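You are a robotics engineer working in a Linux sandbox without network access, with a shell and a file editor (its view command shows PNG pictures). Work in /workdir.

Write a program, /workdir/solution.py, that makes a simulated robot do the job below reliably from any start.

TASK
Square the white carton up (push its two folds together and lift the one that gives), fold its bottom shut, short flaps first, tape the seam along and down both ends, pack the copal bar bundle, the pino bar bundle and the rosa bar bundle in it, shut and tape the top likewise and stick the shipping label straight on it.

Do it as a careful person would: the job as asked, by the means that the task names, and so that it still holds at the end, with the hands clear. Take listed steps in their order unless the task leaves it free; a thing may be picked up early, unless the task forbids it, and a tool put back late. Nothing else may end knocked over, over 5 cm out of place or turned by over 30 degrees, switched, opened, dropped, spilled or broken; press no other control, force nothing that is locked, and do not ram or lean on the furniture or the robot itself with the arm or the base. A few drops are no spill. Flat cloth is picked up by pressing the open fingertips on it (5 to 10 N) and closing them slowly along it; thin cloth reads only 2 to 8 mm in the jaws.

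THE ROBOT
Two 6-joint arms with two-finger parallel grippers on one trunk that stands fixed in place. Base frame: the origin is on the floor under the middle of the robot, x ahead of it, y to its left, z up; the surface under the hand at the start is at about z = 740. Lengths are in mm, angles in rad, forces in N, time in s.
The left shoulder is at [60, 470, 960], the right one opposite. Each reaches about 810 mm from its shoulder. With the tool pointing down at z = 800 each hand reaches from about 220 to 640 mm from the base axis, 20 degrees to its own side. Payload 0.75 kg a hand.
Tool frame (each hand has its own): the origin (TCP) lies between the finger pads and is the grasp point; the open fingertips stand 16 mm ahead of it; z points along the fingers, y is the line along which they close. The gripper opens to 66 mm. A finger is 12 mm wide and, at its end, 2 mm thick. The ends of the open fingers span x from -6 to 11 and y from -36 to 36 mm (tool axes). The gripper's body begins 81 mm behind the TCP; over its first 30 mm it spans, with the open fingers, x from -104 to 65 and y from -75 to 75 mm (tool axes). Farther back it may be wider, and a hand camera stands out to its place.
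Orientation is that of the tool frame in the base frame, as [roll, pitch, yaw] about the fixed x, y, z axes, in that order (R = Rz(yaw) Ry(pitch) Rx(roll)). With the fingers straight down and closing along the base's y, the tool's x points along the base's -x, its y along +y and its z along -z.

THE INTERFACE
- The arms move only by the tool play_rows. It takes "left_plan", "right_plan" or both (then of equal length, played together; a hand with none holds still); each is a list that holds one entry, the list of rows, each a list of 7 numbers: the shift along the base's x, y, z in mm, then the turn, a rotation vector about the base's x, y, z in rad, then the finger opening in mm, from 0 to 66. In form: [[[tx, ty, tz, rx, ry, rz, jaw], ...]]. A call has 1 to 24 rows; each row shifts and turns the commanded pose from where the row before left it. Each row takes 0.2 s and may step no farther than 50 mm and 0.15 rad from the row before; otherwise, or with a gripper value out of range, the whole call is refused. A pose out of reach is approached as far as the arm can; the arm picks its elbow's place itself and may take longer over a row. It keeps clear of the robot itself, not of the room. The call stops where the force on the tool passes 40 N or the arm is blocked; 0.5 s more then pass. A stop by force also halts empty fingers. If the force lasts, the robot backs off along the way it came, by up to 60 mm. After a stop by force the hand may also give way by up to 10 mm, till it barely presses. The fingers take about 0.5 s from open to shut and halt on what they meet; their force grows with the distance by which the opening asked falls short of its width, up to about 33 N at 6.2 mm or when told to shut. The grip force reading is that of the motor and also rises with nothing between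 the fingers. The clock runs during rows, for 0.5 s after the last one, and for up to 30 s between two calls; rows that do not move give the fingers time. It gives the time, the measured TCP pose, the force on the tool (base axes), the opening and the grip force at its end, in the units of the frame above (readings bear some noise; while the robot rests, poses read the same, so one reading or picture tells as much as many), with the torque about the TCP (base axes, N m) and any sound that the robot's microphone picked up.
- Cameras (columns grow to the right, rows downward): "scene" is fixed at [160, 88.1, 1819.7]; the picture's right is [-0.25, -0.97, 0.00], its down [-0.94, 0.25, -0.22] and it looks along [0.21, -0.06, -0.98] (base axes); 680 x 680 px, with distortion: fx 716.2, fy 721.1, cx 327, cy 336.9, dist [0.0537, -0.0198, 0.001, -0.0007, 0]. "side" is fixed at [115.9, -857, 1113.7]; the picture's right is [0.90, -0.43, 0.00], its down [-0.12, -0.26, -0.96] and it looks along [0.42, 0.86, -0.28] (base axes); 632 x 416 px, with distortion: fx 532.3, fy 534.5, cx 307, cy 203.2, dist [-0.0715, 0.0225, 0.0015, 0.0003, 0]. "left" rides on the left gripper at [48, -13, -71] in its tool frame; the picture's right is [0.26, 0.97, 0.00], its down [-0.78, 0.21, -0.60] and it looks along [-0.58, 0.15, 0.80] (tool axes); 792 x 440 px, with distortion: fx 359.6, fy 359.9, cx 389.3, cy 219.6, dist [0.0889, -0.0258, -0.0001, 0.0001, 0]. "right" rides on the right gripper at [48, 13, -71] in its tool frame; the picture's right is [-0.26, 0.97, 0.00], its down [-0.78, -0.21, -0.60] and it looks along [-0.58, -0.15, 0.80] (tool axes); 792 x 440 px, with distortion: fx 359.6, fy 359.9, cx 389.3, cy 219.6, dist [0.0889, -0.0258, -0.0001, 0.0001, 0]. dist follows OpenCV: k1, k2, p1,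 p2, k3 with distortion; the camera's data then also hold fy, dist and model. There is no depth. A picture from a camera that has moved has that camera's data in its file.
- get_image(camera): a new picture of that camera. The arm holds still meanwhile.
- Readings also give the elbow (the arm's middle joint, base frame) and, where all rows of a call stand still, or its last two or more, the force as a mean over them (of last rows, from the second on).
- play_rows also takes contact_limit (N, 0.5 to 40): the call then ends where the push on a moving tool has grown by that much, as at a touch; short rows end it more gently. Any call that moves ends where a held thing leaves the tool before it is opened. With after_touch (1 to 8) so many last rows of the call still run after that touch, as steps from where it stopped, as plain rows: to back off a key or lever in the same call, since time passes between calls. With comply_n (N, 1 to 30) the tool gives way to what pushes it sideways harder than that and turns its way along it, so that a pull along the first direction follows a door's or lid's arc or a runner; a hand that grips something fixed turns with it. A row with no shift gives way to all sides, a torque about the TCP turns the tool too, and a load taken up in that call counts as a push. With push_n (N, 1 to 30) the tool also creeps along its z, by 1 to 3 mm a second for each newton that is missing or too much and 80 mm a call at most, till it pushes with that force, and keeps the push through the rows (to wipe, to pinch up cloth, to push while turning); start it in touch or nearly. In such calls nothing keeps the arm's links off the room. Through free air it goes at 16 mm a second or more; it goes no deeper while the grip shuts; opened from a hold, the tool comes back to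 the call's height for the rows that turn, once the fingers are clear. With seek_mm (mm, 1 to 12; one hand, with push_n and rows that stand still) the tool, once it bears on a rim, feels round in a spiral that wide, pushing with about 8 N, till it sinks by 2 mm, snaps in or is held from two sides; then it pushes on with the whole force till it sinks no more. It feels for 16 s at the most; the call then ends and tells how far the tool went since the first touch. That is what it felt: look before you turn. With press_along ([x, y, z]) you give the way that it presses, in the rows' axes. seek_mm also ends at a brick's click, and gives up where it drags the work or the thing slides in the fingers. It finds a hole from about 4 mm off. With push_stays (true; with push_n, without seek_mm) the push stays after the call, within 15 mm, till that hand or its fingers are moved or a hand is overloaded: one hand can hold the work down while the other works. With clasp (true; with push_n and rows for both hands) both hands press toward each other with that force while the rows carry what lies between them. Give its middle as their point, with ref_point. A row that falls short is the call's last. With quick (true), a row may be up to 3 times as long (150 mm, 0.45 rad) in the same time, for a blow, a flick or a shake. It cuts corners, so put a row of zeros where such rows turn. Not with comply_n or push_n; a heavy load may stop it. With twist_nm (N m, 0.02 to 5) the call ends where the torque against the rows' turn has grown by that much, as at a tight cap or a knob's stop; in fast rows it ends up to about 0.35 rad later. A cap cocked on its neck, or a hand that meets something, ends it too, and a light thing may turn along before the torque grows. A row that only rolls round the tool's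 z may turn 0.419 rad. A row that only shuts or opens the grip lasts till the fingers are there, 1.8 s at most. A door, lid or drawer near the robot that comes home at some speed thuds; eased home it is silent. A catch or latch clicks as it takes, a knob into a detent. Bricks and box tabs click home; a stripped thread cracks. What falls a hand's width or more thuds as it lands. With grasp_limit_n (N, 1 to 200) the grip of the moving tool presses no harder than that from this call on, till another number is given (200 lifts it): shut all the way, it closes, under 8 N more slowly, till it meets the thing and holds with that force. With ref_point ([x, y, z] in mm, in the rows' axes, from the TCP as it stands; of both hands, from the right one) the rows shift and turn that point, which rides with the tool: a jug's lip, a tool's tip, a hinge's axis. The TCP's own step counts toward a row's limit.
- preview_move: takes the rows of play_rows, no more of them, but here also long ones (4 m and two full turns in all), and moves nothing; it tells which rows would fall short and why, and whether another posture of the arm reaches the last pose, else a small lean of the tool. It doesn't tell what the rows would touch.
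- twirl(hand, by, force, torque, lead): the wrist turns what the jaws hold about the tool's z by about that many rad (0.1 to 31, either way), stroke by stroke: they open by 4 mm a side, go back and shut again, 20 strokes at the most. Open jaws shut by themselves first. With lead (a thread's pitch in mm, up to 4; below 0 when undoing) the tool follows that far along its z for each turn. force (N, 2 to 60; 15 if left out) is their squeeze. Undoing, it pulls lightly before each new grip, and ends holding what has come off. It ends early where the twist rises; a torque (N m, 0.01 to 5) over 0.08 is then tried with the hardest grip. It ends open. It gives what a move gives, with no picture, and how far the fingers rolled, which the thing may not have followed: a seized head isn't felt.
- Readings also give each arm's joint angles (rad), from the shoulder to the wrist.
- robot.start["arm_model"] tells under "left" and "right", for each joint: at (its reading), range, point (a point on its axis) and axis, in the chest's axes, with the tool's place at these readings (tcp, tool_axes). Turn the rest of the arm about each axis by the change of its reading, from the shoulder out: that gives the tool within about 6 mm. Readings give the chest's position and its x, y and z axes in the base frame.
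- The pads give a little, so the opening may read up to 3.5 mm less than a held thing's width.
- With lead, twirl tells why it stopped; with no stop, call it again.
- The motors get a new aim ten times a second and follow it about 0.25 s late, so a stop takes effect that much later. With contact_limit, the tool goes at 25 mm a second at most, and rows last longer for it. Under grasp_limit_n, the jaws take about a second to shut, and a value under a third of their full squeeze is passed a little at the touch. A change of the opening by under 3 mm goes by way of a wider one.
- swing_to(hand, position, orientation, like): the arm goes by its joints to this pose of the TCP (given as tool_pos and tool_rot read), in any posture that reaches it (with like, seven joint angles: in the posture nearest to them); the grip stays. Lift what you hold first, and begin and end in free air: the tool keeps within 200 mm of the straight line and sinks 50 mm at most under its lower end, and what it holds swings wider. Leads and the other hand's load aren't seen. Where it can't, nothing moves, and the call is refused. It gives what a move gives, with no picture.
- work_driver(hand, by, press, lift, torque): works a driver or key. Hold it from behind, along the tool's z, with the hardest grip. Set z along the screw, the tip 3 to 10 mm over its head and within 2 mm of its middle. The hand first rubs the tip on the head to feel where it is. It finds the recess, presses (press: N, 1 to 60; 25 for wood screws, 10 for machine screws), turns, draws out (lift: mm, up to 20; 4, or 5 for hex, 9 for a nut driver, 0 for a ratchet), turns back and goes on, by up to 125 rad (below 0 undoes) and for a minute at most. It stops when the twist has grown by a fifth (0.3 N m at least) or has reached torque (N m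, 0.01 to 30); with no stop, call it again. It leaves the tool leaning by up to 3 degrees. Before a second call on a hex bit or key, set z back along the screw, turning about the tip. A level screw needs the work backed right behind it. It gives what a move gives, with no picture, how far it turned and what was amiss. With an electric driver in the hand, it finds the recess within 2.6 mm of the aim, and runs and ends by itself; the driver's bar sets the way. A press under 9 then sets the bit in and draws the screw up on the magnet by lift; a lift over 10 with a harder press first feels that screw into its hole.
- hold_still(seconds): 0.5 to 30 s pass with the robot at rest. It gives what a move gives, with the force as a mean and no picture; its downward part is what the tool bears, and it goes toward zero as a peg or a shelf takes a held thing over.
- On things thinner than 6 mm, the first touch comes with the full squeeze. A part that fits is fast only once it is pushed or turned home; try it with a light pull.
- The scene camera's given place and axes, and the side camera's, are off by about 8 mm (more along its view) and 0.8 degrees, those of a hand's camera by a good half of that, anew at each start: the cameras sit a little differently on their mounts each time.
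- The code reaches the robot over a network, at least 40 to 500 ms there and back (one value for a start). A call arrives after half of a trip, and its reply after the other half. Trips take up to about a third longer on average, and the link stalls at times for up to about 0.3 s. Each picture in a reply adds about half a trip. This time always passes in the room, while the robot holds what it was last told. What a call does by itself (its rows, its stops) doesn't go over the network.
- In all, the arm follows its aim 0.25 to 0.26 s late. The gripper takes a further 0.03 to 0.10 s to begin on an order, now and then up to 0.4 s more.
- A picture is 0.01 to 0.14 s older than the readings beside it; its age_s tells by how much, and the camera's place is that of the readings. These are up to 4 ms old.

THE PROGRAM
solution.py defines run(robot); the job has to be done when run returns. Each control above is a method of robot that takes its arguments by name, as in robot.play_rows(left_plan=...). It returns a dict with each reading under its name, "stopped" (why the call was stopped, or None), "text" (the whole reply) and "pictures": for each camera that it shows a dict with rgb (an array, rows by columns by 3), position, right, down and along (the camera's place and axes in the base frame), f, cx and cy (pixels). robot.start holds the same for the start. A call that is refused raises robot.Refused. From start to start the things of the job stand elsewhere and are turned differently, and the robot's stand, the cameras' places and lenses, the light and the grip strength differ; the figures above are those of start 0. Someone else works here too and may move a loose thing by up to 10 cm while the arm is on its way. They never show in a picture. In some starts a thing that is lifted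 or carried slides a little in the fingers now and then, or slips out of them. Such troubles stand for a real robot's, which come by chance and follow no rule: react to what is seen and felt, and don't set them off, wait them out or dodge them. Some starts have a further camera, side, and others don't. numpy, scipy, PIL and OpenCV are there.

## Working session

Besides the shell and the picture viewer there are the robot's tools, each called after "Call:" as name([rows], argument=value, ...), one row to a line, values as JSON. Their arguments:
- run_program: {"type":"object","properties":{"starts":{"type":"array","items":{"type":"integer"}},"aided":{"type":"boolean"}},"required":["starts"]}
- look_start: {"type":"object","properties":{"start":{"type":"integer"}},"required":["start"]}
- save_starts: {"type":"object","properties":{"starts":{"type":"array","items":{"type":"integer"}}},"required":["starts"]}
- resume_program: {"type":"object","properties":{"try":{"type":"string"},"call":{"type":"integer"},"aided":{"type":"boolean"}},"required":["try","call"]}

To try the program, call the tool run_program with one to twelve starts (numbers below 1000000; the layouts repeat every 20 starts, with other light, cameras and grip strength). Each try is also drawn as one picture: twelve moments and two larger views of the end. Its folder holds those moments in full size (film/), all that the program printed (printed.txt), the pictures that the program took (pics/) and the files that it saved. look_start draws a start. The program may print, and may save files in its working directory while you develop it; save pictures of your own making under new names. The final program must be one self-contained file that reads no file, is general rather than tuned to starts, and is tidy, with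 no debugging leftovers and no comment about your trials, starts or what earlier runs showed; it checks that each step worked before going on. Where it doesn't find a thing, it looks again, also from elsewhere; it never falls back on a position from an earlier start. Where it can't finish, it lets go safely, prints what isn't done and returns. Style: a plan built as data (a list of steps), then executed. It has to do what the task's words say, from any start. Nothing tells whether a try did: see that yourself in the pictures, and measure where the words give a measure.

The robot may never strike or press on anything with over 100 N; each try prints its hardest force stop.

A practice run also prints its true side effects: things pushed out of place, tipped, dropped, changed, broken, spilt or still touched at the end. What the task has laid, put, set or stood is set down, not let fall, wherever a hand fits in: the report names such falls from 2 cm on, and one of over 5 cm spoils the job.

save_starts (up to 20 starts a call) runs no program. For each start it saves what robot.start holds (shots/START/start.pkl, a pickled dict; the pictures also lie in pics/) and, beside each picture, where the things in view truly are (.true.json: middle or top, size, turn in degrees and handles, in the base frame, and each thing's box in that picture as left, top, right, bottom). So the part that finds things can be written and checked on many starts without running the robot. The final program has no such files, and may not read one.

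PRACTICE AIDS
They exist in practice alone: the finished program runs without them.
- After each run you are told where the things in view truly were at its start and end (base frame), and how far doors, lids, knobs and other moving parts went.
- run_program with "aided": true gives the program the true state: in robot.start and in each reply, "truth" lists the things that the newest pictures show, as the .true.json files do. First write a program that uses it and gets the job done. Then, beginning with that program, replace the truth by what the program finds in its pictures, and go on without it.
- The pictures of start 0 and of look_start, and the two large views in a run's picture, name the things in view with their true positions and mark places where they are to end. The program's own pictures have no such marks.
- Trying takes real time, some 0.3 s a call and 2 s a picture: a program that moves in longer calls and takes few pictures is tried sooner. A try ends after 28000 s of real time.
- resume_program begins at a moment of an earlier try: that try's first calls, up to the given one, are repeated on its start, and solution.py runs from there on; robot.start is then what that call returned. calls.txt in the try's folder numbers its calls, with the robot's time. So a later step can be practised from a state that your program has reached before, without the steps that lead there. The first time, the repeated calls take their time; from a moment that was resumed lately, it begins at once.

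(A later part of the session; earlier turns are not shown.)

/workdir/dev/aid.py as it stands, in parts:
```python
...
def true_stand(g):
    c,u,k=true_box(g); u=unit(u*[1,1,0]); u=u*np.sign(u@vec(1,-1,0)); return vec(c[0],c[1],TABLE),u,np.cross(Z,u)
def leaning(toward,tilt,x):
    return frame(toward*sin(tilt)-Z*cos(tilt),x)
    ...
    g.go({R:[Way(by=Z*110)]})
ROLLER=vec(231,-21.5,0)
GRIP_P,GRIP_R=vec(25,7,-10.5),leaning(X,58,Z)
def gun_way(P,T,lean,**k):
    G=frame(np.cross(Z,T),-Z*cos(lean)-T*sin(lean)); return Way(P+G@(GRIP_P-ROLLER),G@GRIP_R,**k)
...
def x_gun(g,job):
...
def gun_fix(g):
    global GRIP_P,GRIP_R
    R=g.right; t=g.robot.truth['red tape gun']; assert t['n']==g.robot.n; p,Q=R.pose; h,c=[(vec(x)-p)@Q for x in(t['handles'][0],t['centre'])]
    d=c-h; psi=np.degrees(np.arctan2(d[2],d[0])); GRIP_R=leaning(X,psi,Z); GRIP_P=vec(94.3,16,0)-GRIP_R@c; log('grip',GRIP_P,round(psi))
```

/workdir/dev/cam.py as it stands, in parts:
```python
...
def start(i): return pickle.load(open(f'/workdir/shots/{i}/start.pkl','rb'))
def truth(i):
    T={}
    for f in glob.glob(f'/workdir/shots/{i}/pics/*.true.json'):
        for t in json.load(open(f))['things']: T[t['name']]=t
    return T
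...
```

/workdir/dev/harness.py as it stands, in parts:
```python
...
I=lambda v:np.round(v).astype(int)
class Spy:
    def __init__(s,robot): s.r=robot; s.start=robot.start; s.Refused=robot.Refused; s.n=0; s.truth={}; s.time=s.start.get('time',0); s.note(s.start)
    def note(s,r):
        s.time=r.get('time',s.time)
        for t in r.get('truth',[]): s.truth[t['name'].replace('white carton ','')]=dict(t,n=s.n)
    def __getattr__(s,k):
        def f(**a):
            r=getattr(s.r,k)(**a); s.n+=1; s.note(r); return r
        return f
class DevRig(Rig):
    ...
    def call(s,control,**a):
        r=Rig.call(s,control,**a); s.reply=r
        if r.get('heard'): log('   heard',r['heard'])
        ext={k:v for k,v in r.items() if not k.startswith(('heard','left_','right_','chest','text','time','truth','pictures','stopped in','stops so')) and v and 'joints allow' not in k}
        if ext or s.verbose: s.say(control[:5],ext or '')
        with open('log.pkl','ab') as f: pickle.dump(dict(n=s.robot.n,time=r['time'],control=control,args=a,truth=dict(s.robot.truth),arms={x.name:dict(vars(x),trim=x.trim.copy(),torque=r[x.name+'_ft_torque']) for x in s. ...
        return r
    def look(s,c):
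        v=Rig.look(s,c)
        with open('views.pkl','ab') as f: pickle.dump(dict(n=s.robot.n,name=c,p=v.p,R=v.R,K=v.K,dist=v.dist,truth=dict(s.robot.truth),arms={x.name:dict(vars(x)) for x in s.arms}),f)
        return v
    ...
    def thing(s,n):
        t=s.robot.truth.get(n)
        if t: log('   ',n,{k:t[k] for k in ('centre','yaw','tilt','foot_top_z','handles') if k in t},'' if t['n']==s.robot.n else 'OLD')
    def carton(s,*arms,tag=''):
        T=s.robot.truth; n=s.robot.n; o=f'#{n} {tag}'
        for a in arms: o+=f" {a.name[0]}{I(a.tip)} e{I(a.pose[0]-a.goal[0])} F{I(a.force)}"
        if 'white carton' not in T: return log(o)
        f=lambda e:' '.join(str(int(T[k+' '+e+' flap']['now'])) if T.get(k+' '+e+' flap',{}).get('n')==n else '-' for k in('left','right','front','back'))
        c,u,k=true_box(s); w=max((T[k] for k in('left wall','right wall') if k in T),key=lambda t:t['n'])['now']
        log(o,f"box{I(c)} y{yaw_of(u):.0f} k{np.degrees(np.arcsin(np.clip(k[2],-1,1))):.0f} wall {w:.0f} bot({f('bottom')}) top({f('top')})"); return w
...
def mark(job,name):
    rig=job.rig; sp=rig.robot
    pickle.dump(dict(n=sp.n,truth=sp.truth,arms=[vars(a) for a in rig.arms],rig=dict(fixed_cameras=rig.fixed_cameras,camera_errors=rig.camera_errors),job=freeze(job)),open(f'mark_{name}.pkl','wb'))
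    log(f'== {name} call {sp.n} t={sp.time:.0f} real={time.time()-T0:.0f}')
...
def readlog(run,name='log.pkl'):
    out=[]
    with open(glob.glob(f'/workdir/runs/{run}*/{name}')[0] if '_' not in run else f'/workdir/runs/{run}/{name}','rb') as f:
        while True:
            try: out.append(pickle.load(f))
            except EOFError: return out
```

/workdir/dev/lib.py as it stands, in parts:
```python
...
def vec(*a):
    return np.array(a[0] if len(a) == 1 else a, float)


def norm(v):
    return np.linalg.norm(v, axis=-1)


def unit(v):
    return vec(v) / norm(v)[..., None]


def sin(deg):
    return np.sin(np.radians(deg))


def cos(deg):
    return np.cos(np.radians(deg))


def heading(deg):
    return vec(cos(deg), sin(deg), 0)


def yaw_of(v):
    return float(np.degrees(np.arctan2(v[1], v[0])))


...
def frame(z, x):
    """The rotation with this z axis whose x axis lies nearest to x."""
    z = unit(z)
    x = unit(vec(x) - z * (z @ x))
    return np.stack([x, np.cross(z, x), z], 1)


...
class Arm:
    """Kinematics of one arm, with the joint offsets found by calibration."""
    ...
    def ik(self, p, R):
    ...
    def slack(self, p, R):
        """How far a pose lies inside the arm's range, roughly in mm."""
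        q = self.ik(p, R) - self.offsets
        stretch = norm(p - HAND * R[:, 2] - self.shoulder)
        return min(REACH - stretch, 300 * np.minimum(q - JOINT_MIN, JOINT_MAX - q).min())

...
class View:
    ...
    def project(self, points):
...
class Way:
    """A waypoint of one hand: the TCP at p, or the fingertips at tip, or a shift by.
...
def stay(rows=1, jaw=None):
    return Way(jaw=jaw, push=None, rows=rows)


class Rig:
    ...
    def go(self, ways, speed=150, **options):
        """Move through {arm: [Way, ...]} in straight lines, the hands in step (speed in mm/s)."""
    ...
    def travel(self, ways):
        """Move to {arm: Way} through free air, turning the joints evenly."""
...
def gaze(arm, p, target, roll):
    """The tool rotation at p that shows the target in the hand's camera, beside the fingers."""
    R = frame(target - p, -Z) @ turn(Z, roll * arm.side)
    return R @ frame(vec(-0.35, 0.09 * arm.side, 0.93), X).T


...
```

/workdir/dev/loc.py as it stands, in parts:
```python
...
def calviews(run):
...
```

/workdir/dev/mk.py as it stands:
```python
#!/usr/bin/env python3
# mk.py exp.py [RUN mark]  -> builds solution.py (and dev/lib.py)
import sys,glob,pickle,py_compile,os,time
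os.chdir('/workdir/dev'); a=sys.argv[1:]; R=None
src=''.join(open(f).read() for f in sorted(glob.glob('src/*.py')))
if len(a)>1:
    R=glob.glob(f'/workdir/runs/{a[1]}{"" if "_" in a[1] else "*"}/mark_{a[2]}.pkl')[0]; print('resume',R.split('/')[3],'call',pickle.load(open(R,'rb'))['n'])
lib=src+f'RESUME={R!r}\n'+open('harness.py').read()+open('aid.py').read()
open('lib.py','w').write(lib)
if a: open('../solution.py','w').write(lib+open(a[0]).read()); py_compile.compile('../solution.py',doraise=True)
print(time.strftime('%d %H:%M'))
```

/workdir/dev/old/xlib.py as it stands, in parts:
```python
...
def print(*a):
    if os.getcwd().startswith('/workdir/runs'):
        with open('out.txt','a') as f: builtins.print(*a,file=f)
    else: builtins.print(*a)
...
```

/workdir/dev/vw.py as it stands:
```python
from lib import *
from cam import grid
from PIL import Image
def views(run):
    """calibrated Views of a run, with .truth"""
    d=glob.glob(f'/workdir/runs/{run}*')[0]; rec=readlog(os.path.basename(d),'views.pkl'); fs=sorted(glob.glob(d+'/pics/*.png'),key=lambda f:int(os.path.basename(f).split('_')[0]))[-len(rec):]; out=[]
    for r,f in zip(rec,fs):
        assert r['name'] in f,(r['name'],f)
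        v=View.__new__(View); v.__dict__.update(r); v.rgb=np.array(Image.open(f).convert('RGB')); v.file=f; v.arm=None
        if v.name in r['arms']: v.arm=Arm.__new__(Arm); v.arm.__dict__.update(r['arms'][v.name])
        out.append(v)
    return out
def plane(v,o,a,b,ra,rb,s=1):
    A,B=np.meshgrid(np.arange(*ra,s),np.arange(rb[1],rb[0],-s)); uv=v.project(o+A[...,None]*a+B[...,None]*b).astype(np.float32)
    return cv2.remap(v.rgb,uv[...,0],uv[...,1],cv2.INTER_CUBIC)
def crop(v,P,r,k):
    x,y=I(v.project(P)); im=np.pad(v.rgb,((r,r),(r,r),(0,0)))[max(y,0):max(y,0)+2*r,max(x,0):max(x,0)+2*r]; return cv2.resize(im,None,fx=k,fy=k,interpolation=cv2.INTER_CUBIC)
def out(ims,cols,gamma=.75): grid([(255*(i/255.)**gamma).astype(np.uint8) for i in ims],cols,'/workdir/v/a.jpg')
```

```bash
cd /workdir/dev; python3 - <<'E'
from loc import *
V,m=calviews('020_start4')
def dot(v,P,c=(0,255,0)):
    x,y=I(v.project(vec(P))*16); cv2.circle(v.rgb,(int(x),int(y)),20,c,-1,cv2.LINE_AA,4)
ims=[]
for v in (V[0],V[3],V[-2]):
    t=m['truth']['white carton']; u=heading(t['yaw']); n=np.cross(Z,u); c=vec(t['centre'])
    for a in(-105,235):
        for b in(-48,48): dot(v,c+u*a+n*b+Z*7)
    for b in(-113,113): dot(v,c+u*25+n*b+Z*9.5); dot(v,c+u*235+n*b+Z*9.5)
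    ims.append(plane(v,c+Z*9,u,n,(-130,260),(-130,130),.66))
v=[v for v in views('032') if v.name=='right'][-1]; p,Q=v.arm.pose
for y in(-11,11):
    for x in(-5,5): dot(v,p+Q@vec(x,y,16))
ims.append(v.rgb[:,100:700])
v=[v for v in views('032') if v.name=='right'][0]; p,Q=v.arm.pose
for y in(-25,25):
    for x in(-5,5): dot(v,p+Q@vec(x,y,16))
ims.append(v.rgb[:,100:700])
v=V[11]; t=m['truth']['red tape gun']; G=frame(Z,heading(t['yaw'])); o=vec(t['handles'][0]); print(t)
for a in(-62,0,62):
  for b in(-11,11): dot(v,o+G@vec(a,b,18))
ims.append(v.rgb[:,:600])
out(ims,3)
for r in readlog('035')[2:10]:
    A=Arm('right',-1); A.__dict__.update(r['arms']['right']); p,Q=A.pose; t=r['truth']['red tape gun']; print(r['n'],I(p),(vec(t['handles'][0])-p)@Q,(vec(t['centre'])-p)@Q,A.read)
E
```

```text
{'name': 'red tape gun', 'centre': [466.0, -473.0, 769.0], 'size': [307.0, 125.0, 58.0], 'yaw': -3.0, 'tilt': 0, 'foot_top_z': [740.0, 798.0], 'handles': [[371.0, -484.0, 769.0]], 'n': 32}
146 [ 410 -487  762] [-39.3   2.8  -6.5] [ 52.9 -22.7  -6.6] [-0.   0.4  2.1 -0.   0.6 -3. ]
147 [ 411 -487  762] [-39.7   2.7  -6.9] [ 52.5 -23.2  -6.7] [-0.   0.4  2.1 -0.   0.6 -3. ]
148 [ 410 -487 1031] [-20.9  -1.2 -25.2] [ 49.4 -18.1  36.7] [-0.  -0.   1.7 -0.   1.5 -3. ]
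149 [ 411 -486 1034] [-13.9   7.8 -26.1] [ 55.8 -10.4  36.3] [-0.  -0.   1.7 -0.   1.5 -1.4]
150 [ 411 -485 1032] [ -6.5   7.5 -28. ] [50.8 -9.9 46. ] [ 0.3  0.1  1.7 -0.6  1.7 -1.1]
151 [ 410 -485 1032] [ -6.6   7.7 -28.1] [ 50.4 -10.4  45.8] [-0.  -0.   1.7  0.   1.5 -1.4]
152 [ 498 -222 1138] [ -3.    8.4 -30.3] [53.7 -9.  43.5] [ 0.4  0.2  1.2  0.2  1.3 -0.5]
153 [ 507 -222 1043] [ -3.3   8.2 -30.2] [54.3 -9.7 43.9] [ 0.4  0.2  1.6  0.4  0.9 -0.7]
```

View /workdir/v/a.jpg

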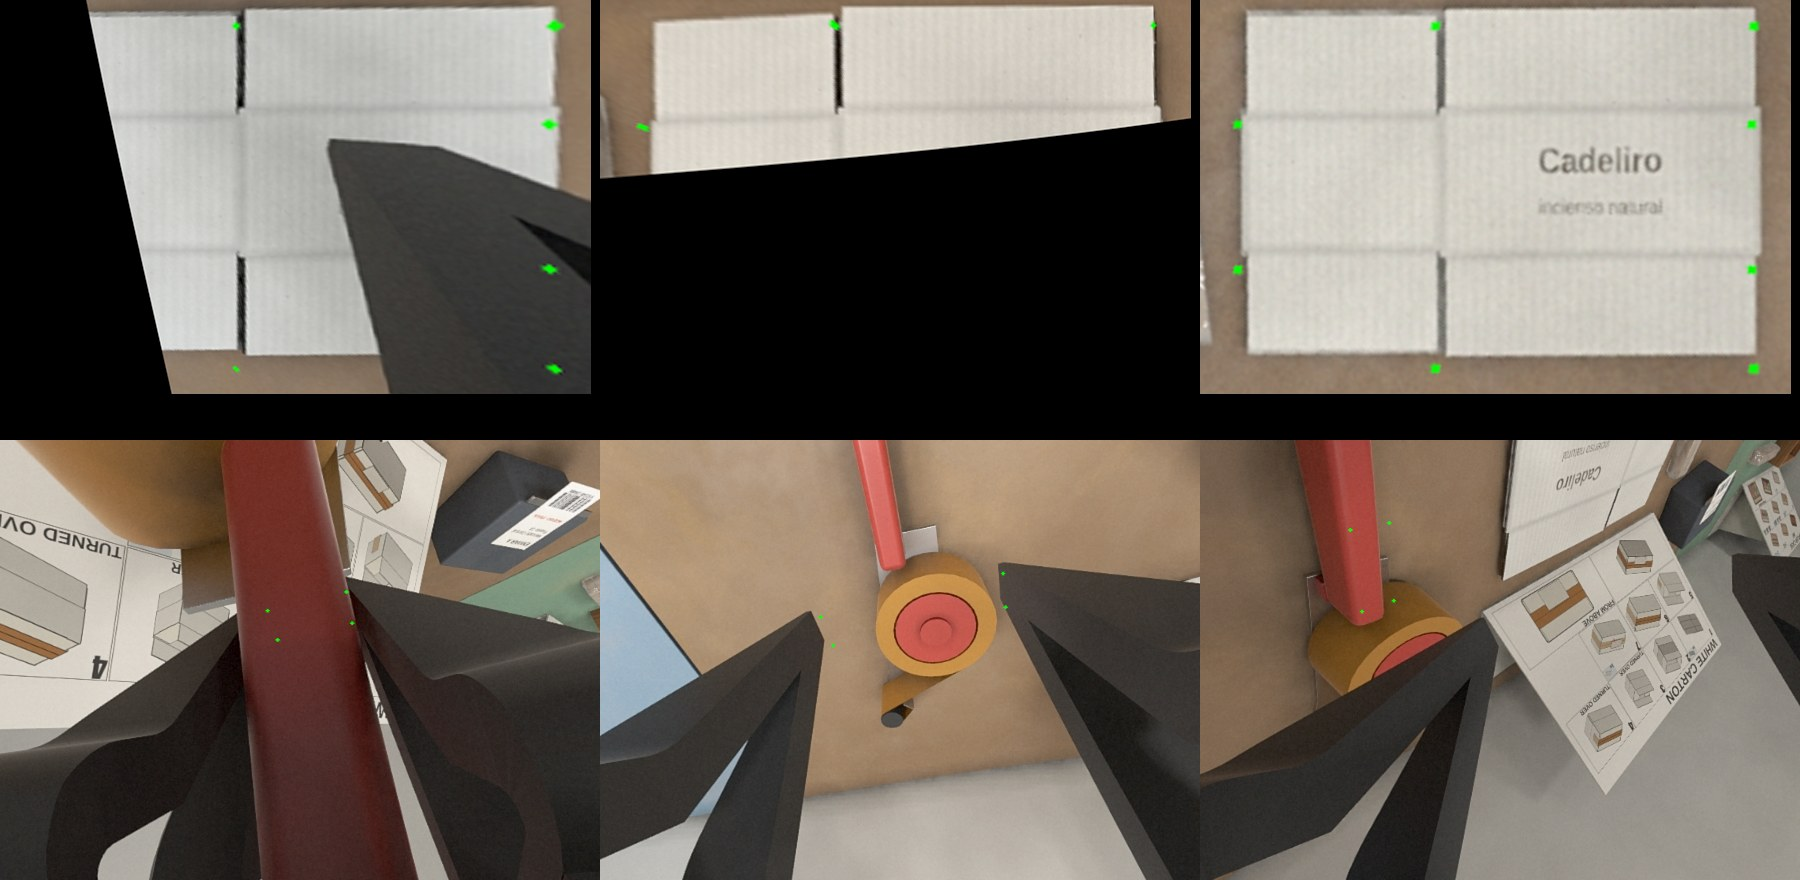

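```bash
cd /workdir/dev; python3 - <<'E'
import cam
from lib import *
for i in (0,2,4,11,12,17):
    s=cam.start(i); m=s['arm_model']; print(i,s['chest position'],s['chest axes'][0],[[j['point'] for j in (m[a]['joints'] if 'joints' in m[a] else m[a])][1] for a in('left','right')])
print(str(m['right'])[:900])
E
cat > off.py <<'E'
from loc import *
ims=[]
for run in('020_start4','020_start11'):
    V,m=calviews(run); v=[v for v in V if v.name=='scene'][0]; print([I(a['offsets']*1000) for a in m['arms']])
    for k,t in m['truth'].items():
        if k in('white carton','shipping label','red tape gun','rosa bar bundle'):
            u=heading(t['yaw']); n=np.cross(Z,u); c=vec(t.get('handles',[t['centre']])[0]); c[2]={'white carton':750,'red tape gun':787}.get(k,t['foot_top_z'][1])
            if k=='white carton': c=c+u*25+n*113
            im=plane(v,c,-Y,X,(-70,70),(-70,70),.4); cv2.drawMarker(im,(175,175),(0,255,0),0,350)
            if k=='shipping label':
                for a in(-30,30):
                    for b in(-45,45): d=u*a+n*b; cv2.circle(im,(int(175-d[1]/.4),int(175-d[0]/.4)),2,(255,0,0),-1)
            ims.append(im)
out(ims,4)
E
python3 off.py
```

```text
[array([-24,  -4,  -5,  76, -22,  35]), array([ -4,   2,  -1,  -3, -37, -27])]
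[array([-44,  -2, -13, 107,  25,   8]), array([ 17,   4,  -3, -68, -19,   2])]Traceback (most recent call last):
  File "<stdin>", line 4, in <module>
TypeError: string indices must be integers, not 'str'
```

View /workdir/v/a.jpg

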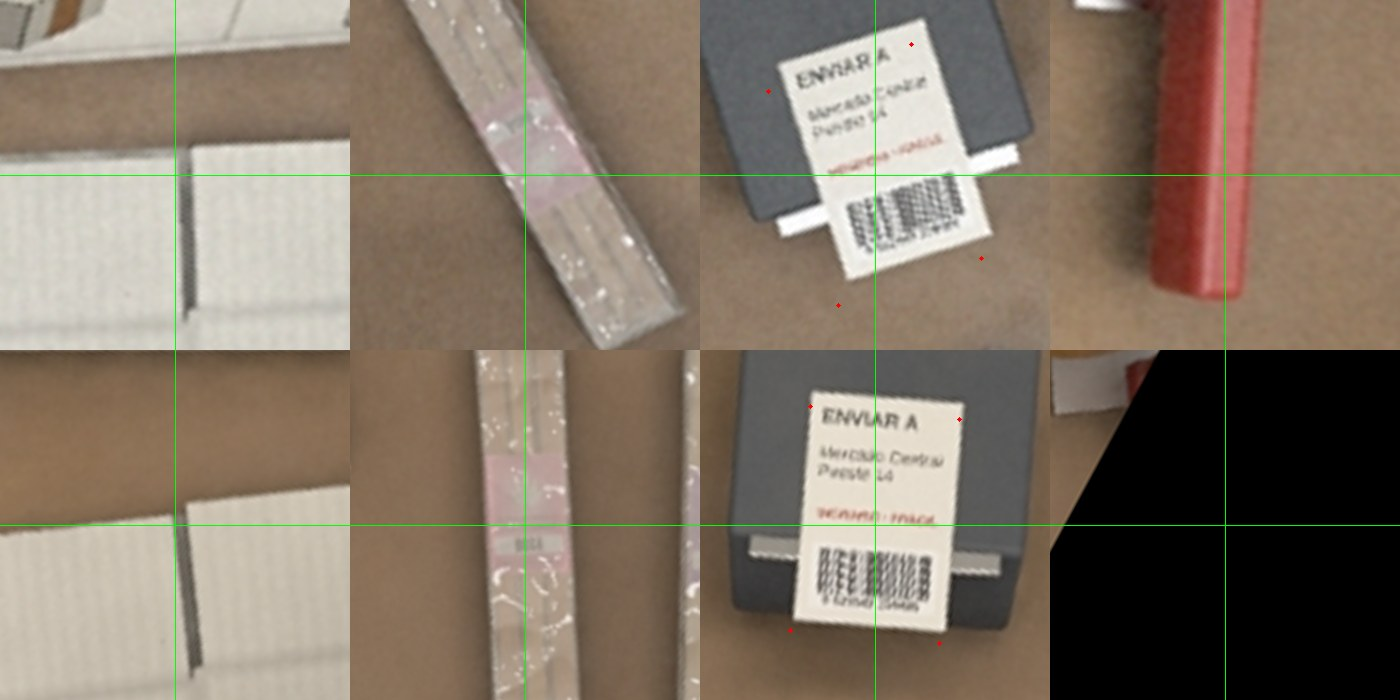

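```bash
cd /workdir/dev; python3 - <<'E'
import cam
for i in (0,4,11):
    s=cam.start(i); m=s['arm_model']; print(i,s['chest position'],s['chest axes'][0],str(m['right'])[:330],str(m['left'])[150:330])
s=open('harness.py').read()
s=s.replace("s.truth[t['name'].replace('white carton ','')]=dict(t,n=s.n)","s.truth[t['name'].replace('white carton ','')]=dict(t,n=s.n,**{k:(vec(t[k])+SHIFT).tolist() for k in('centre','handles','pivot','top') if k in t})").replace("class Spy:","SHIFT=vec(10.5,-4,0)\nclass Spy:")
open('harness.py','w').write(s)
s=open('aid.py').read()
s=s.replace("ROLLER=vec(231,-21.5,0)","ROLLER=vec(235,-34.5,0)").replace("vec(25,7,-10.5),leaning(X,58,Z)","vec(27,0,-16),leaning(X,53,Z)")
open('aid.py','w').write(s)
E
cat > e35.py <<'E'
def experiment(job,g,L,R):
    x_gun(g,job); o,u,n=true_stand(g); T=-u
    W=lambda s,h,lean,ft=0,fz=0,**k:gun_way(o+T*s+Z*(163+h),T,lean,push=T*ft+Z*fz,**k)
    last=[vec(-150,30,5,0,0)]
    def do(*ks,speed=40):
        ws=[]
        for k in ks:
            k=np.r_[k,0,0][:5]; d=k-last[0]; m=int(max(norm(d[:2])/(.2*speed),abs(d[2])/5,norm(d[3:])/2))+1
            ws+=[W(*x) for x in np.linspace(last[0],k,m+1)[1:]]; last[0]=k
        g.go({R:ws+[stay()]},speed=240); p,Q=R.pose; G=Q@GRIP_R.T; P=p+G@(ROLLER-GRIP_P)-o; B=vec(T,n,Z)
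        t=g.robot.truth['red tape gun']; h,c=vec(t['handles'][0]),vec(t['centre']); d=unit(c-h); e=unit(np.cross(G[:,2],d)); P2=h+d*225.9-e*73.3-o
        g.carton(tag=f'roller{I(B@P-[0,0,163])} true{I(B@P2-[0,0,163])} w{R.width} F{I(B@R.force)} L{I(B@L.force)}')
    g.travel({R:W(-150,30,5)}); g.go({R:[stay(2)]}); gun_fix(g); do((-138,-48,-3),speed=100)
    do((-120,-48,-3),(-119,-48,-3,4))
    do((-119,-40,-3,4,2),(-119,0,-3,4,2),(-117,13,-3,2,2))
    do((-108,13,-3,2,0),(-102,11,-3,2,-4)); g.look('side')
    do((-50,11,-12,3,-6))
    P=o+n*54+T*20+Z*168; Q=leaning(heading(yaw_of(u)-60),48,-Z)
    g.go({L:[Way(by=Z*25),Way(tip=P+Z*25,R=Q,jaw=0),Way(tip=P+Z*2),Way(tip=P,push=-Z*12,rows=2)]},speed=90); g.carton(L)
    do((30,11,-12,3,-6),(95,11,10,3,-5))
    do((100,11,55,0,-2))
    do((112,11,55,2,-2),(119,6,55,1,-2),(121,-3,55,0,-2),(119,-12,55,-4,-2),speed=25)
    do((119,-46,55,-5,-2)); g.look('side'); mark(job,'down')
    for l in(35,20,5):
        do((108.6+max(12,30*cos(30+l))-1,-46,l,-4,-2),speed=60); g.look('side')
    do((170,-46,5)); g.look('side'); do((190,60,5),speed=100); g.go({R:[Way(by=-n*150-T*60)]}); g.look('scene'); g.look('side'); mark(job,'cut')
E
./mk.py e35.py 031 long
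```

```text
0 [0.1, -0.0, 960.0] [1.0, 0.0004, 0.0] {'at': [0.78732, 0.43773, 0.0, 1.25297, -0.00035, 1.46433, 0.78418], 'range': [[-3.05433, 3.05433], [-1.81514, 1.22173], [0.0, 0.0], [0.03491, 3.10669], [-3.05433, 3.05433], [-1.8326, 2.19911], [-3.05433, 3.05433]], 'point': [[60.0, -470.0, -48.0], [60.0, -470.0, 0.0], [60.0, -470.0, 0.0], [187.8, -341.7, 246.5], [328.0, -201.0, , [-3.05433, 3.05433], [-1.8326, 2.19911], [-3.05433, 3.05433]], 'point': [[60.0, 470.0, -48.1], [60.0, 470.0, 0.0], [60.0, 470.0, 0.0], [131.9, 408.9, 291.0], [283.7, 279.8, 274.1
4 [-0.2, 0.2, 960.1] [1.0, 0.0, 0.0] {'at': [1.07408, 0.4311, 0.0, 0.95644, 0.00017, 1.76837, 1.07111], 'range': [[-3.05433, 3.05433], [-1.81514, 1.22173], [0.0, 0.0], [0.03491, 3.10669], [-3.05433, 3.05433], [-1.8326, 2.19911], [-3.05433, 3.05433]], 'point': [[60.0, -470.0, -48.1], [60.0, -470.0, 0.0], [60.0, -470.0, 0.0], [145.5, -312.2, 247.7], [239.2, -139.3, 2 [-3.05433, 3.05433], [-1.8326, 2.19911], [-3.05433, 3.05433]], 'point': [[60.0, 470.0, -48.0], [60.0, 470.0, 0.0], [60.0, 470.0, 0.0], [155.7, 424.6, 286.9], [335.8, 339.1, 271.5],
11 [-0.2, -0.1, 960.0] [1.0, 0.0, 0.0] {'at': [0.62396, 0.11467, 0.0, 1.39539, 0.00227, 1.6448, 0.62116], 'range': [[-3.05433, 3.05433], [-1.81514, 1.22173], [0.0, 0.0], [0.03491, 3.10669], [-3.05433, 3.05433], [-1.8326, 2.19911], [-3.05433, 3.05433]], 'point': [[60.0, -470.0, -48.1], [60.0, -470.0, 0.0], [60.0, -470.0, 0.0], [135.9, -415.4, 291.2], [297.9, -298.7, 3  [-3.05433, 3.05433], [-1.8326, 2.19911], [-3.05433, 3.05433]], 'point': [[60.0, 470.0, -48.0], [60.0, 470.0, 0.0], [60.0, 470.0, 0.0], [156.2, 344.5, 261.8], [277.2, 186.8, 240.0]
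resume 031_start4 call 142
23 00:14
```

Call:
resume_program(try="031_start4", call=142, aided=true)

```text
start 4: the program ran to its end; ended at 341 s after 35 calls; force stops 0; side effects: order carton front bottom is still touched; order gun is still touched; picture: runs/036_start4/film.png
truly, at the start (base frame, mm): white carton middle [377.0, -93.0, 742.0], turned -88.0 degrees; copal bar bundle middle [352.0, 61.0, 753.0], turned -81.0 degrees; white carton inside top [335.0, -95.0, 808.0], turned -88.0 degrees; pino bar bundle middle [299.0, 151.0, 753.0], turned -110.0 degrees; rosa bar bundle middle [296.0, 290.0, 753.0], turned 119.0 degrees; shipping label middle [471.0, 183.0, 815.0], turned -72.0 degrees; label feeder middle [507.0, 195.0, 777.0], turned -72.0 degrees; white carton left bottom flap middle [298.0, -56.0, 748.0], turned to 0.0 degrees (shut 90.0, open 0.0); white carton front bottom flap middle [296.0, -96.0, 742.0], turned to 0.0 degrees (shut 90.0, open 0.0); white carton left wall middle [376.0, -53.0, 748.0], turned to 2.0 degrees (shut 90.0, open 0.0); white carton left top flap middle [453.0, -50.0, 748.0], turned to 0.0 degrees (shut 90.0, open 0.0); white carton back bottom flap middle [302.0, -226.0, 750.0], turned to 0.0 degrees (shut 90.0, open 0.0); white carton front top flap middle [459.0, -90.0, 742.0], turned to 0.0 degrees (shut 90.0, open 0.0); white carton back wall middle [383.0, -223.0, 750.0], turned to 178.0 degrees (shut 90.0, open 0.0); white carton right bottom flap middle [307.0, -266.0, 744.0], turned to -0.0 degrees (shut 90.0, open 0.0); white carton right wall middle [384.0, -263.0, 744.0], turned to 2.0 degrees (shut 90.0, open 0.0)
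truly, at the end (base frame, mm): white carton middle [422.0, -86.0, 854.0], turned 146.0 degrees; copal bar bundle middle [352.0, 61.0, 753.0], turned -81.0 degrees; white carton inside top [384.0, -141.0, 896.0], turned 146.0 degrees; pino bar bundle middle [299.0, 151.0, 753.0], turned -110.0 degrees; rosa bar bundle middle [296.0, 290.0, 753.0], turned 119.0 degrees; shipping label middle [471.0, 183.0, 815.0], turned -72.0 degrees; white carton front bottom flap middle [403.0, -113.0, 902.0], turned to 90.2 degrees (shut 90.0, open 0.0); white carton right bottom flap middle [323.0, -100.0, 898.0], turned to 89.9 degrees (shut 90.0, open 0.0); red tape gun middle [196.0, -208.0, 1103.0], turned -95.0 degrees; white carton back bottom flap middle [364.0, -168.0, 902.0], turned to 90.2 degrees (shut 90.0, open 0.0); white carton right wall middle [295.0, -81.0, 854.0], turned to 89.5 degrees (shut 90.0, open 0.0); white carton left bottom flap middle [445.0, -182.0, 897.0], turned to 91.5 degrees (shut 90.0, open 0.0); white carton back wall middle [346.0, -196.0, 854.0], turned to 90.5 degrees (shut 90.0, open 0.0); white carton front top flap middle [421.0, -87.0, 773.0], turned to 2.6 degrees (shut 90.0, open 0.0); white carton left wall middle [472.0, -201.0, 854.0], turned to 89.5 degrees (shut 90.0, open 0.0); white carton right top flap middle [295.0, -81.0, 776.0], turned to -0.0 degrees (shut 90.0, open 0.0)
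truly, parts that move: white carton left bottom flap turns from 90 (shut) to 0 (open) degrees: 0 at the start, 0 to 91.6 on the way, 91.5 at the end; white carton front bottom flap turns from 90 (shut) to 0 (open) degrees: 0 at the start, 0 to 90.4 on the way, 90.2 at the end; white carton left wall turns from 90 (shut) to 0 (open) degrees: 2 at the start, 2 to 89.5 on the way, 89.5 at the end; white carton left top flap turns from 90 (shut) to 0 (open) degrees: 0 at the start, 0 to 0 on the way, 0 at the end; white carton back bottom flap turns from 90 (shut) to 0 (open) degrees: 0 at the start, 0 to 90.4 on the way, 90.2 at the end; white carton front top flap turns from 90 (shut) to 0 (open) degrees: 0 at the start, -1.7 to 2.7 on the way, 2.6 at the end; white carton back wall turns from 90 (shut) to 0 (open) degrees: 178 at the start, 90.5 to 178 on the way, 90.5 at the end; white carton right bottom flap turns from 90 (shut) to 0 (open) degrees: -0 at the start, -0 to 90 on the way, 89.9 at the end
```

```bash
cd /workdir/dev; ./o 036 130| tail -n +4; python3 - <<'E'
from vw import *
V=views('036'); out([crop(v,vec(340,-120,900),105,2) for v in V[1:]],4)
E
```

```text
 red tape gun {'centre': [476.5,-476.0,769.0],'yaw': -3.0,'tilt': 0,'foot_top_z': [740.0,798.0],'handles': [[381.5,-488.0,769.0]]}
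 gun [array([2,-2,-8]),array([93,16,11])] w 21.7
 gun [array([4,3,-3]),array([97,21,-3])] w 21.7
 gun [array([3,3,-2]),array([96,21,-1])] w 21.7
grip [26.3 -3.6 -12.8] 53
#154 roller[-137 0 -53] true[-138 1 -54] w21.7 F[0 1 -3] L[-3 2 10] box[375 -140 854] y143 k-90 wall 90 bot(91 89 89 90) top(- 0 -
#155 roller[-120 0 -50] true[-124 1 -51] w21.7 F[-5 4 -4] L[-2 1 11] box[375 -140 854] y143 k-90 wall 90 bot(91 89 89 90) top(- 0 
#156 roller[-113 3 12] true[-116 3 11] w21.7 F[3 -5 -7] L[-3 1 9] box[374 -140 854] y143 k-90 wall 90 bot(91 89 89 90) top(- 0 -1 
 heard rip
#157 roller[-104 1 13] true[-107 0 11] w21.7 F[-4 4 3] L[-3 1 8] box[374 -140 854] y143 k-90 wall 90 bot(91 90 90 90) top(- 0 -1 -
 heard rip
#159 roller[-42 3 13] true[-44 3 12] w21.7 F[-1 0 4] L[-4 0 9] box[374 -140 854] y143 k-90 wall 90 bot(91 90 90 90) top(- 0 -1 -)
#160 l[394 -83 910] e[3 1 2] F[-1 0 10] box[374 -140 854] y143 k-90 wall 90 bot(91 90 90 90) top(- 0 -1 -)
 heard rip,rip,rip,rip
#161 roller[98 3 14] true[97 0 13] w21.7 F[-1 -3 1] L[-1 0 11] box[374 -139 854] y144 k-90 wall 90 bot(91 90 90 90) top(- 0 -1 -)
#162 roller[98 3 16] true[95 0 13] w21.7 F[-3 -3 1] L[0 0 11] box[375 -139 854] y144 k-90 wall 90 bot(91 90 90 90) top(- 0 -1 -)
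 heard rip
#163 roller[122 6 -6] true[118 -3 -7] w21.7 F[7 -2 7] L[0 1 10] box[377 -138 854] y144 k-90 wall 90 bot(91 90 90 90) top(- 0 0 -)
#164 roller[116 10 -24] true[101 -4 -8] w23.0 F[10 -1 13] L[-1 -1 11] box[393 -145 854] y146 k-90 wall 90 bot(91 90 90 90) top(- 0
== down call 165 t=326 real=117
#166 roller[121 16 -15] true[99 -1 -4] w23.0 F[9 3 15] L[-1 0 10] box[394 -145 854] y146 k-90 wall 90 bot(91 90 90 90) top(- 0 2 -
#168 roller[122 19 -7] true[99 1 -1] w23.1 F[7 2 21] L[-1 0 11] box[394 -145 854] y146 k-90 wall 90 bot(91 89 90 90) top(- 0 2 -)
 heard rip
#170 roller[120 26 1] true[98 3 1] w23.0 F[2 3 28] L[0 0 10] box[394 -145 854] y146 k-90 wall 90 bot(91 89 90 90) top(- 0 2 -)
#172 roller[172 8 -40] true[172 -15 -40] w21.7 F[0 0 -4] L[0 0 10] box[394 -145 854] y146 k-90 wall 90 bot(91 89 90 90) top(- 0 2 
 heard snap
#174 roller[193 0 57] true[194 -23 58] w21.7 F[-2 -4 -7] L[0 0 12] box[394 -145 854] y146 k-90 wall 90 bot(91 89 90 90) top(- 0 2 
== cut call 177 t=340 real=145
```

View /workdir/v/a.jpg

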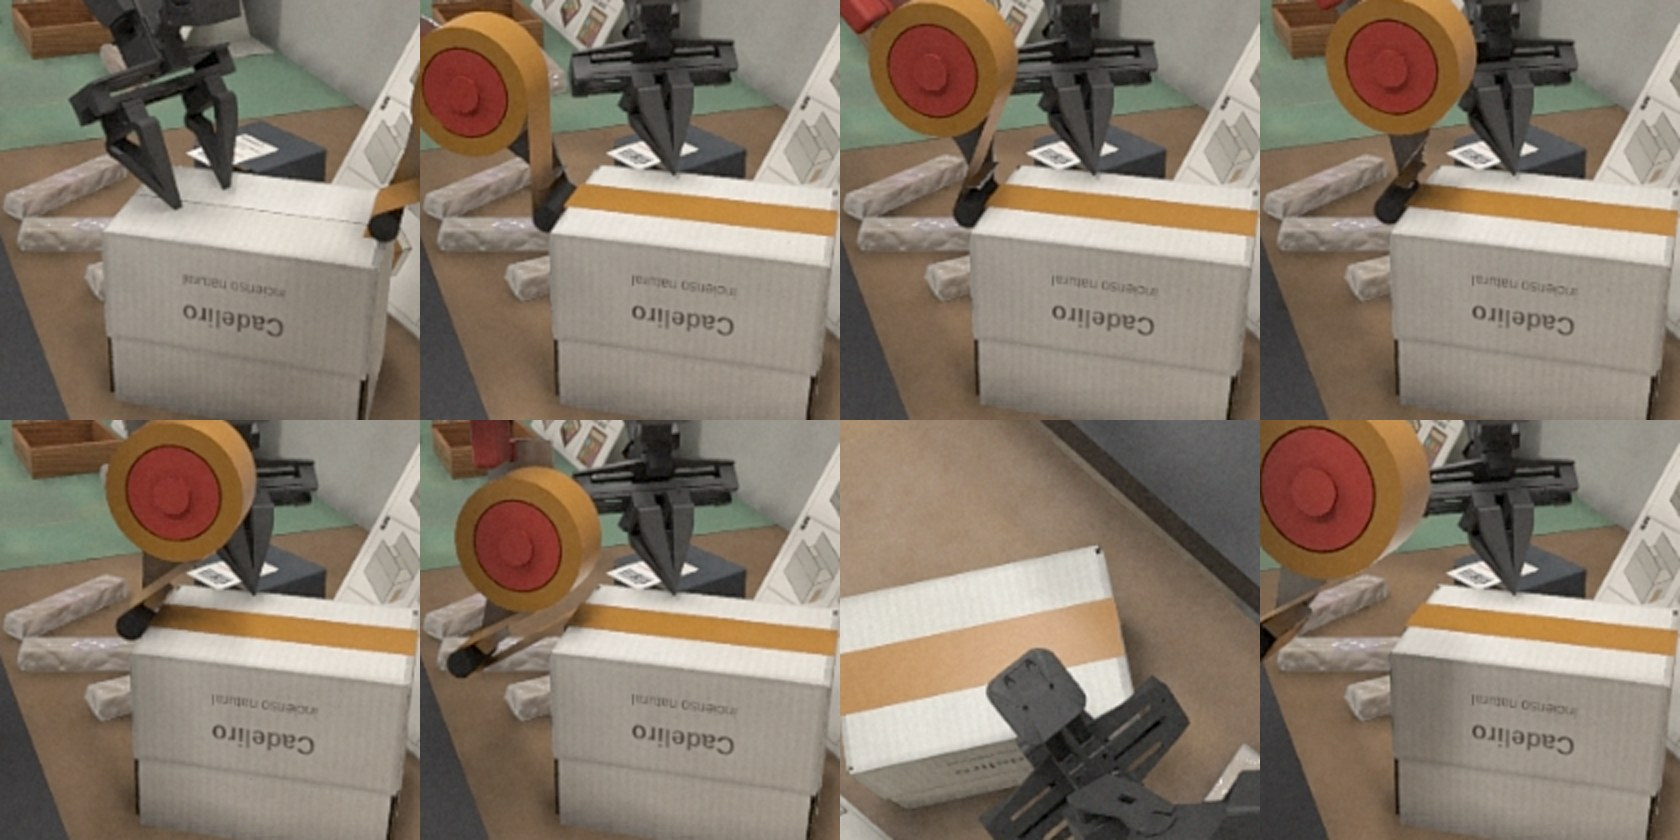

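```bash
cd /workdir/dev; cat >> aid.py <<'E'
def x_ungun(g,job):
    R=g.right; p,Q=job.gun; gx=Q[:,0]; p=p-gx*8
    g.travel({R:Way(p+Z*260+gx*80,Q)})
    g.go({R:[Way(p+205*(Z*sin(a)+gx*(1-cos(a)))+Z*a*.5) for a in(55,45,35,25,15,7,0)]+[stay()]},speed=80); g.thing('red tape gun'); g.carton(R); R.carried=0,Z
    g.go({R:[stay(4,jaw=50),Way(by=Z*120)]}); g.thing('red tape gun')
def peek(g,a,p,target,rolls=range(-180,180,20)):
    Q=max((gaze(a,p,target,r) for r in rolls),key=lambda Q:min(40,a.slack(p,Q))-10*abs(a.ik(p,Q)[5])); g.travel({a:Way(p,Q,66)}); g.call('hold_still',seconds=.5); return g.look(a.name)
E
cat > e37.py <<'E'
def experiment(job,g,L,R):
    g.go({L:[Way(by=Z*30),Way(by=Z*60+Y*100)]}); x_ungun(g,job); mark(job,'back')
    o,u,n=true_stand(g)
    peek(g,L,o-u*150+n*110+Z*220,o-u*108+Z*130)
    peek(g,L,o-u*220+n*30+Z*250,o-u*108+Z*130)
    peek(g,R,o+u*190-n*130+Z*200,o+u*108+Z*130)
E
./mk.py e37.py 036 cut; ST=394,-145,-34 python3 dry.py 4
```

```text
resume 036_start4 call 177
23 00:17
SLACK -1 right [ 482.1 -497.4 1023. ] [-0.06, 0.22, 1.41, -0.0, 1.51, -3.05] g.travel({R:Way(p+Z*260+gx*80,Q)})
SLACK -1 right [ 489.4 -498.5  958.4] [-0.07, 0.28, 1.54, -0.0, 1.32, -3.05] g.go({R:[Way(p+205*(Z*sin(a)+gx*(1-cos(a)))+Z*a*.5) for a in(55,45,35,25,15,7,0)]+[stay()]
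== back call 182 t=17 real=0
time 38
```

```bash
cd /workdir; ls; ls dev dev/src; wc -l dev/src/* dev/aid.py dev/harness.py
```

```text
__pycache__
dev
pics
runs
shots
solution.py
start0
v
dev:
aid.py
cam.py
dry.py
e20.py
e21.py
e23.py
e27.py
e28.py
e30.py
e31.py
e32.py
e33.py
e35.py
e37.py
harness.py
lib.py
loc.py
mk.py
o
off.py
old
res.py
show.py
src
vw.py

dev/src:
00_head.py
10_arm.py
20_cam.py
30_rig.py
50_start.py
   82 dev/src/00_head.py
   93 dev/src/10_arm.py
  108 dev/src/20_cam.py
  141 dev/src/30_rig.py
   38 dev/src/50_start.py
   90 dev/aid.py
   82 dev/harness.py
  634 total
```

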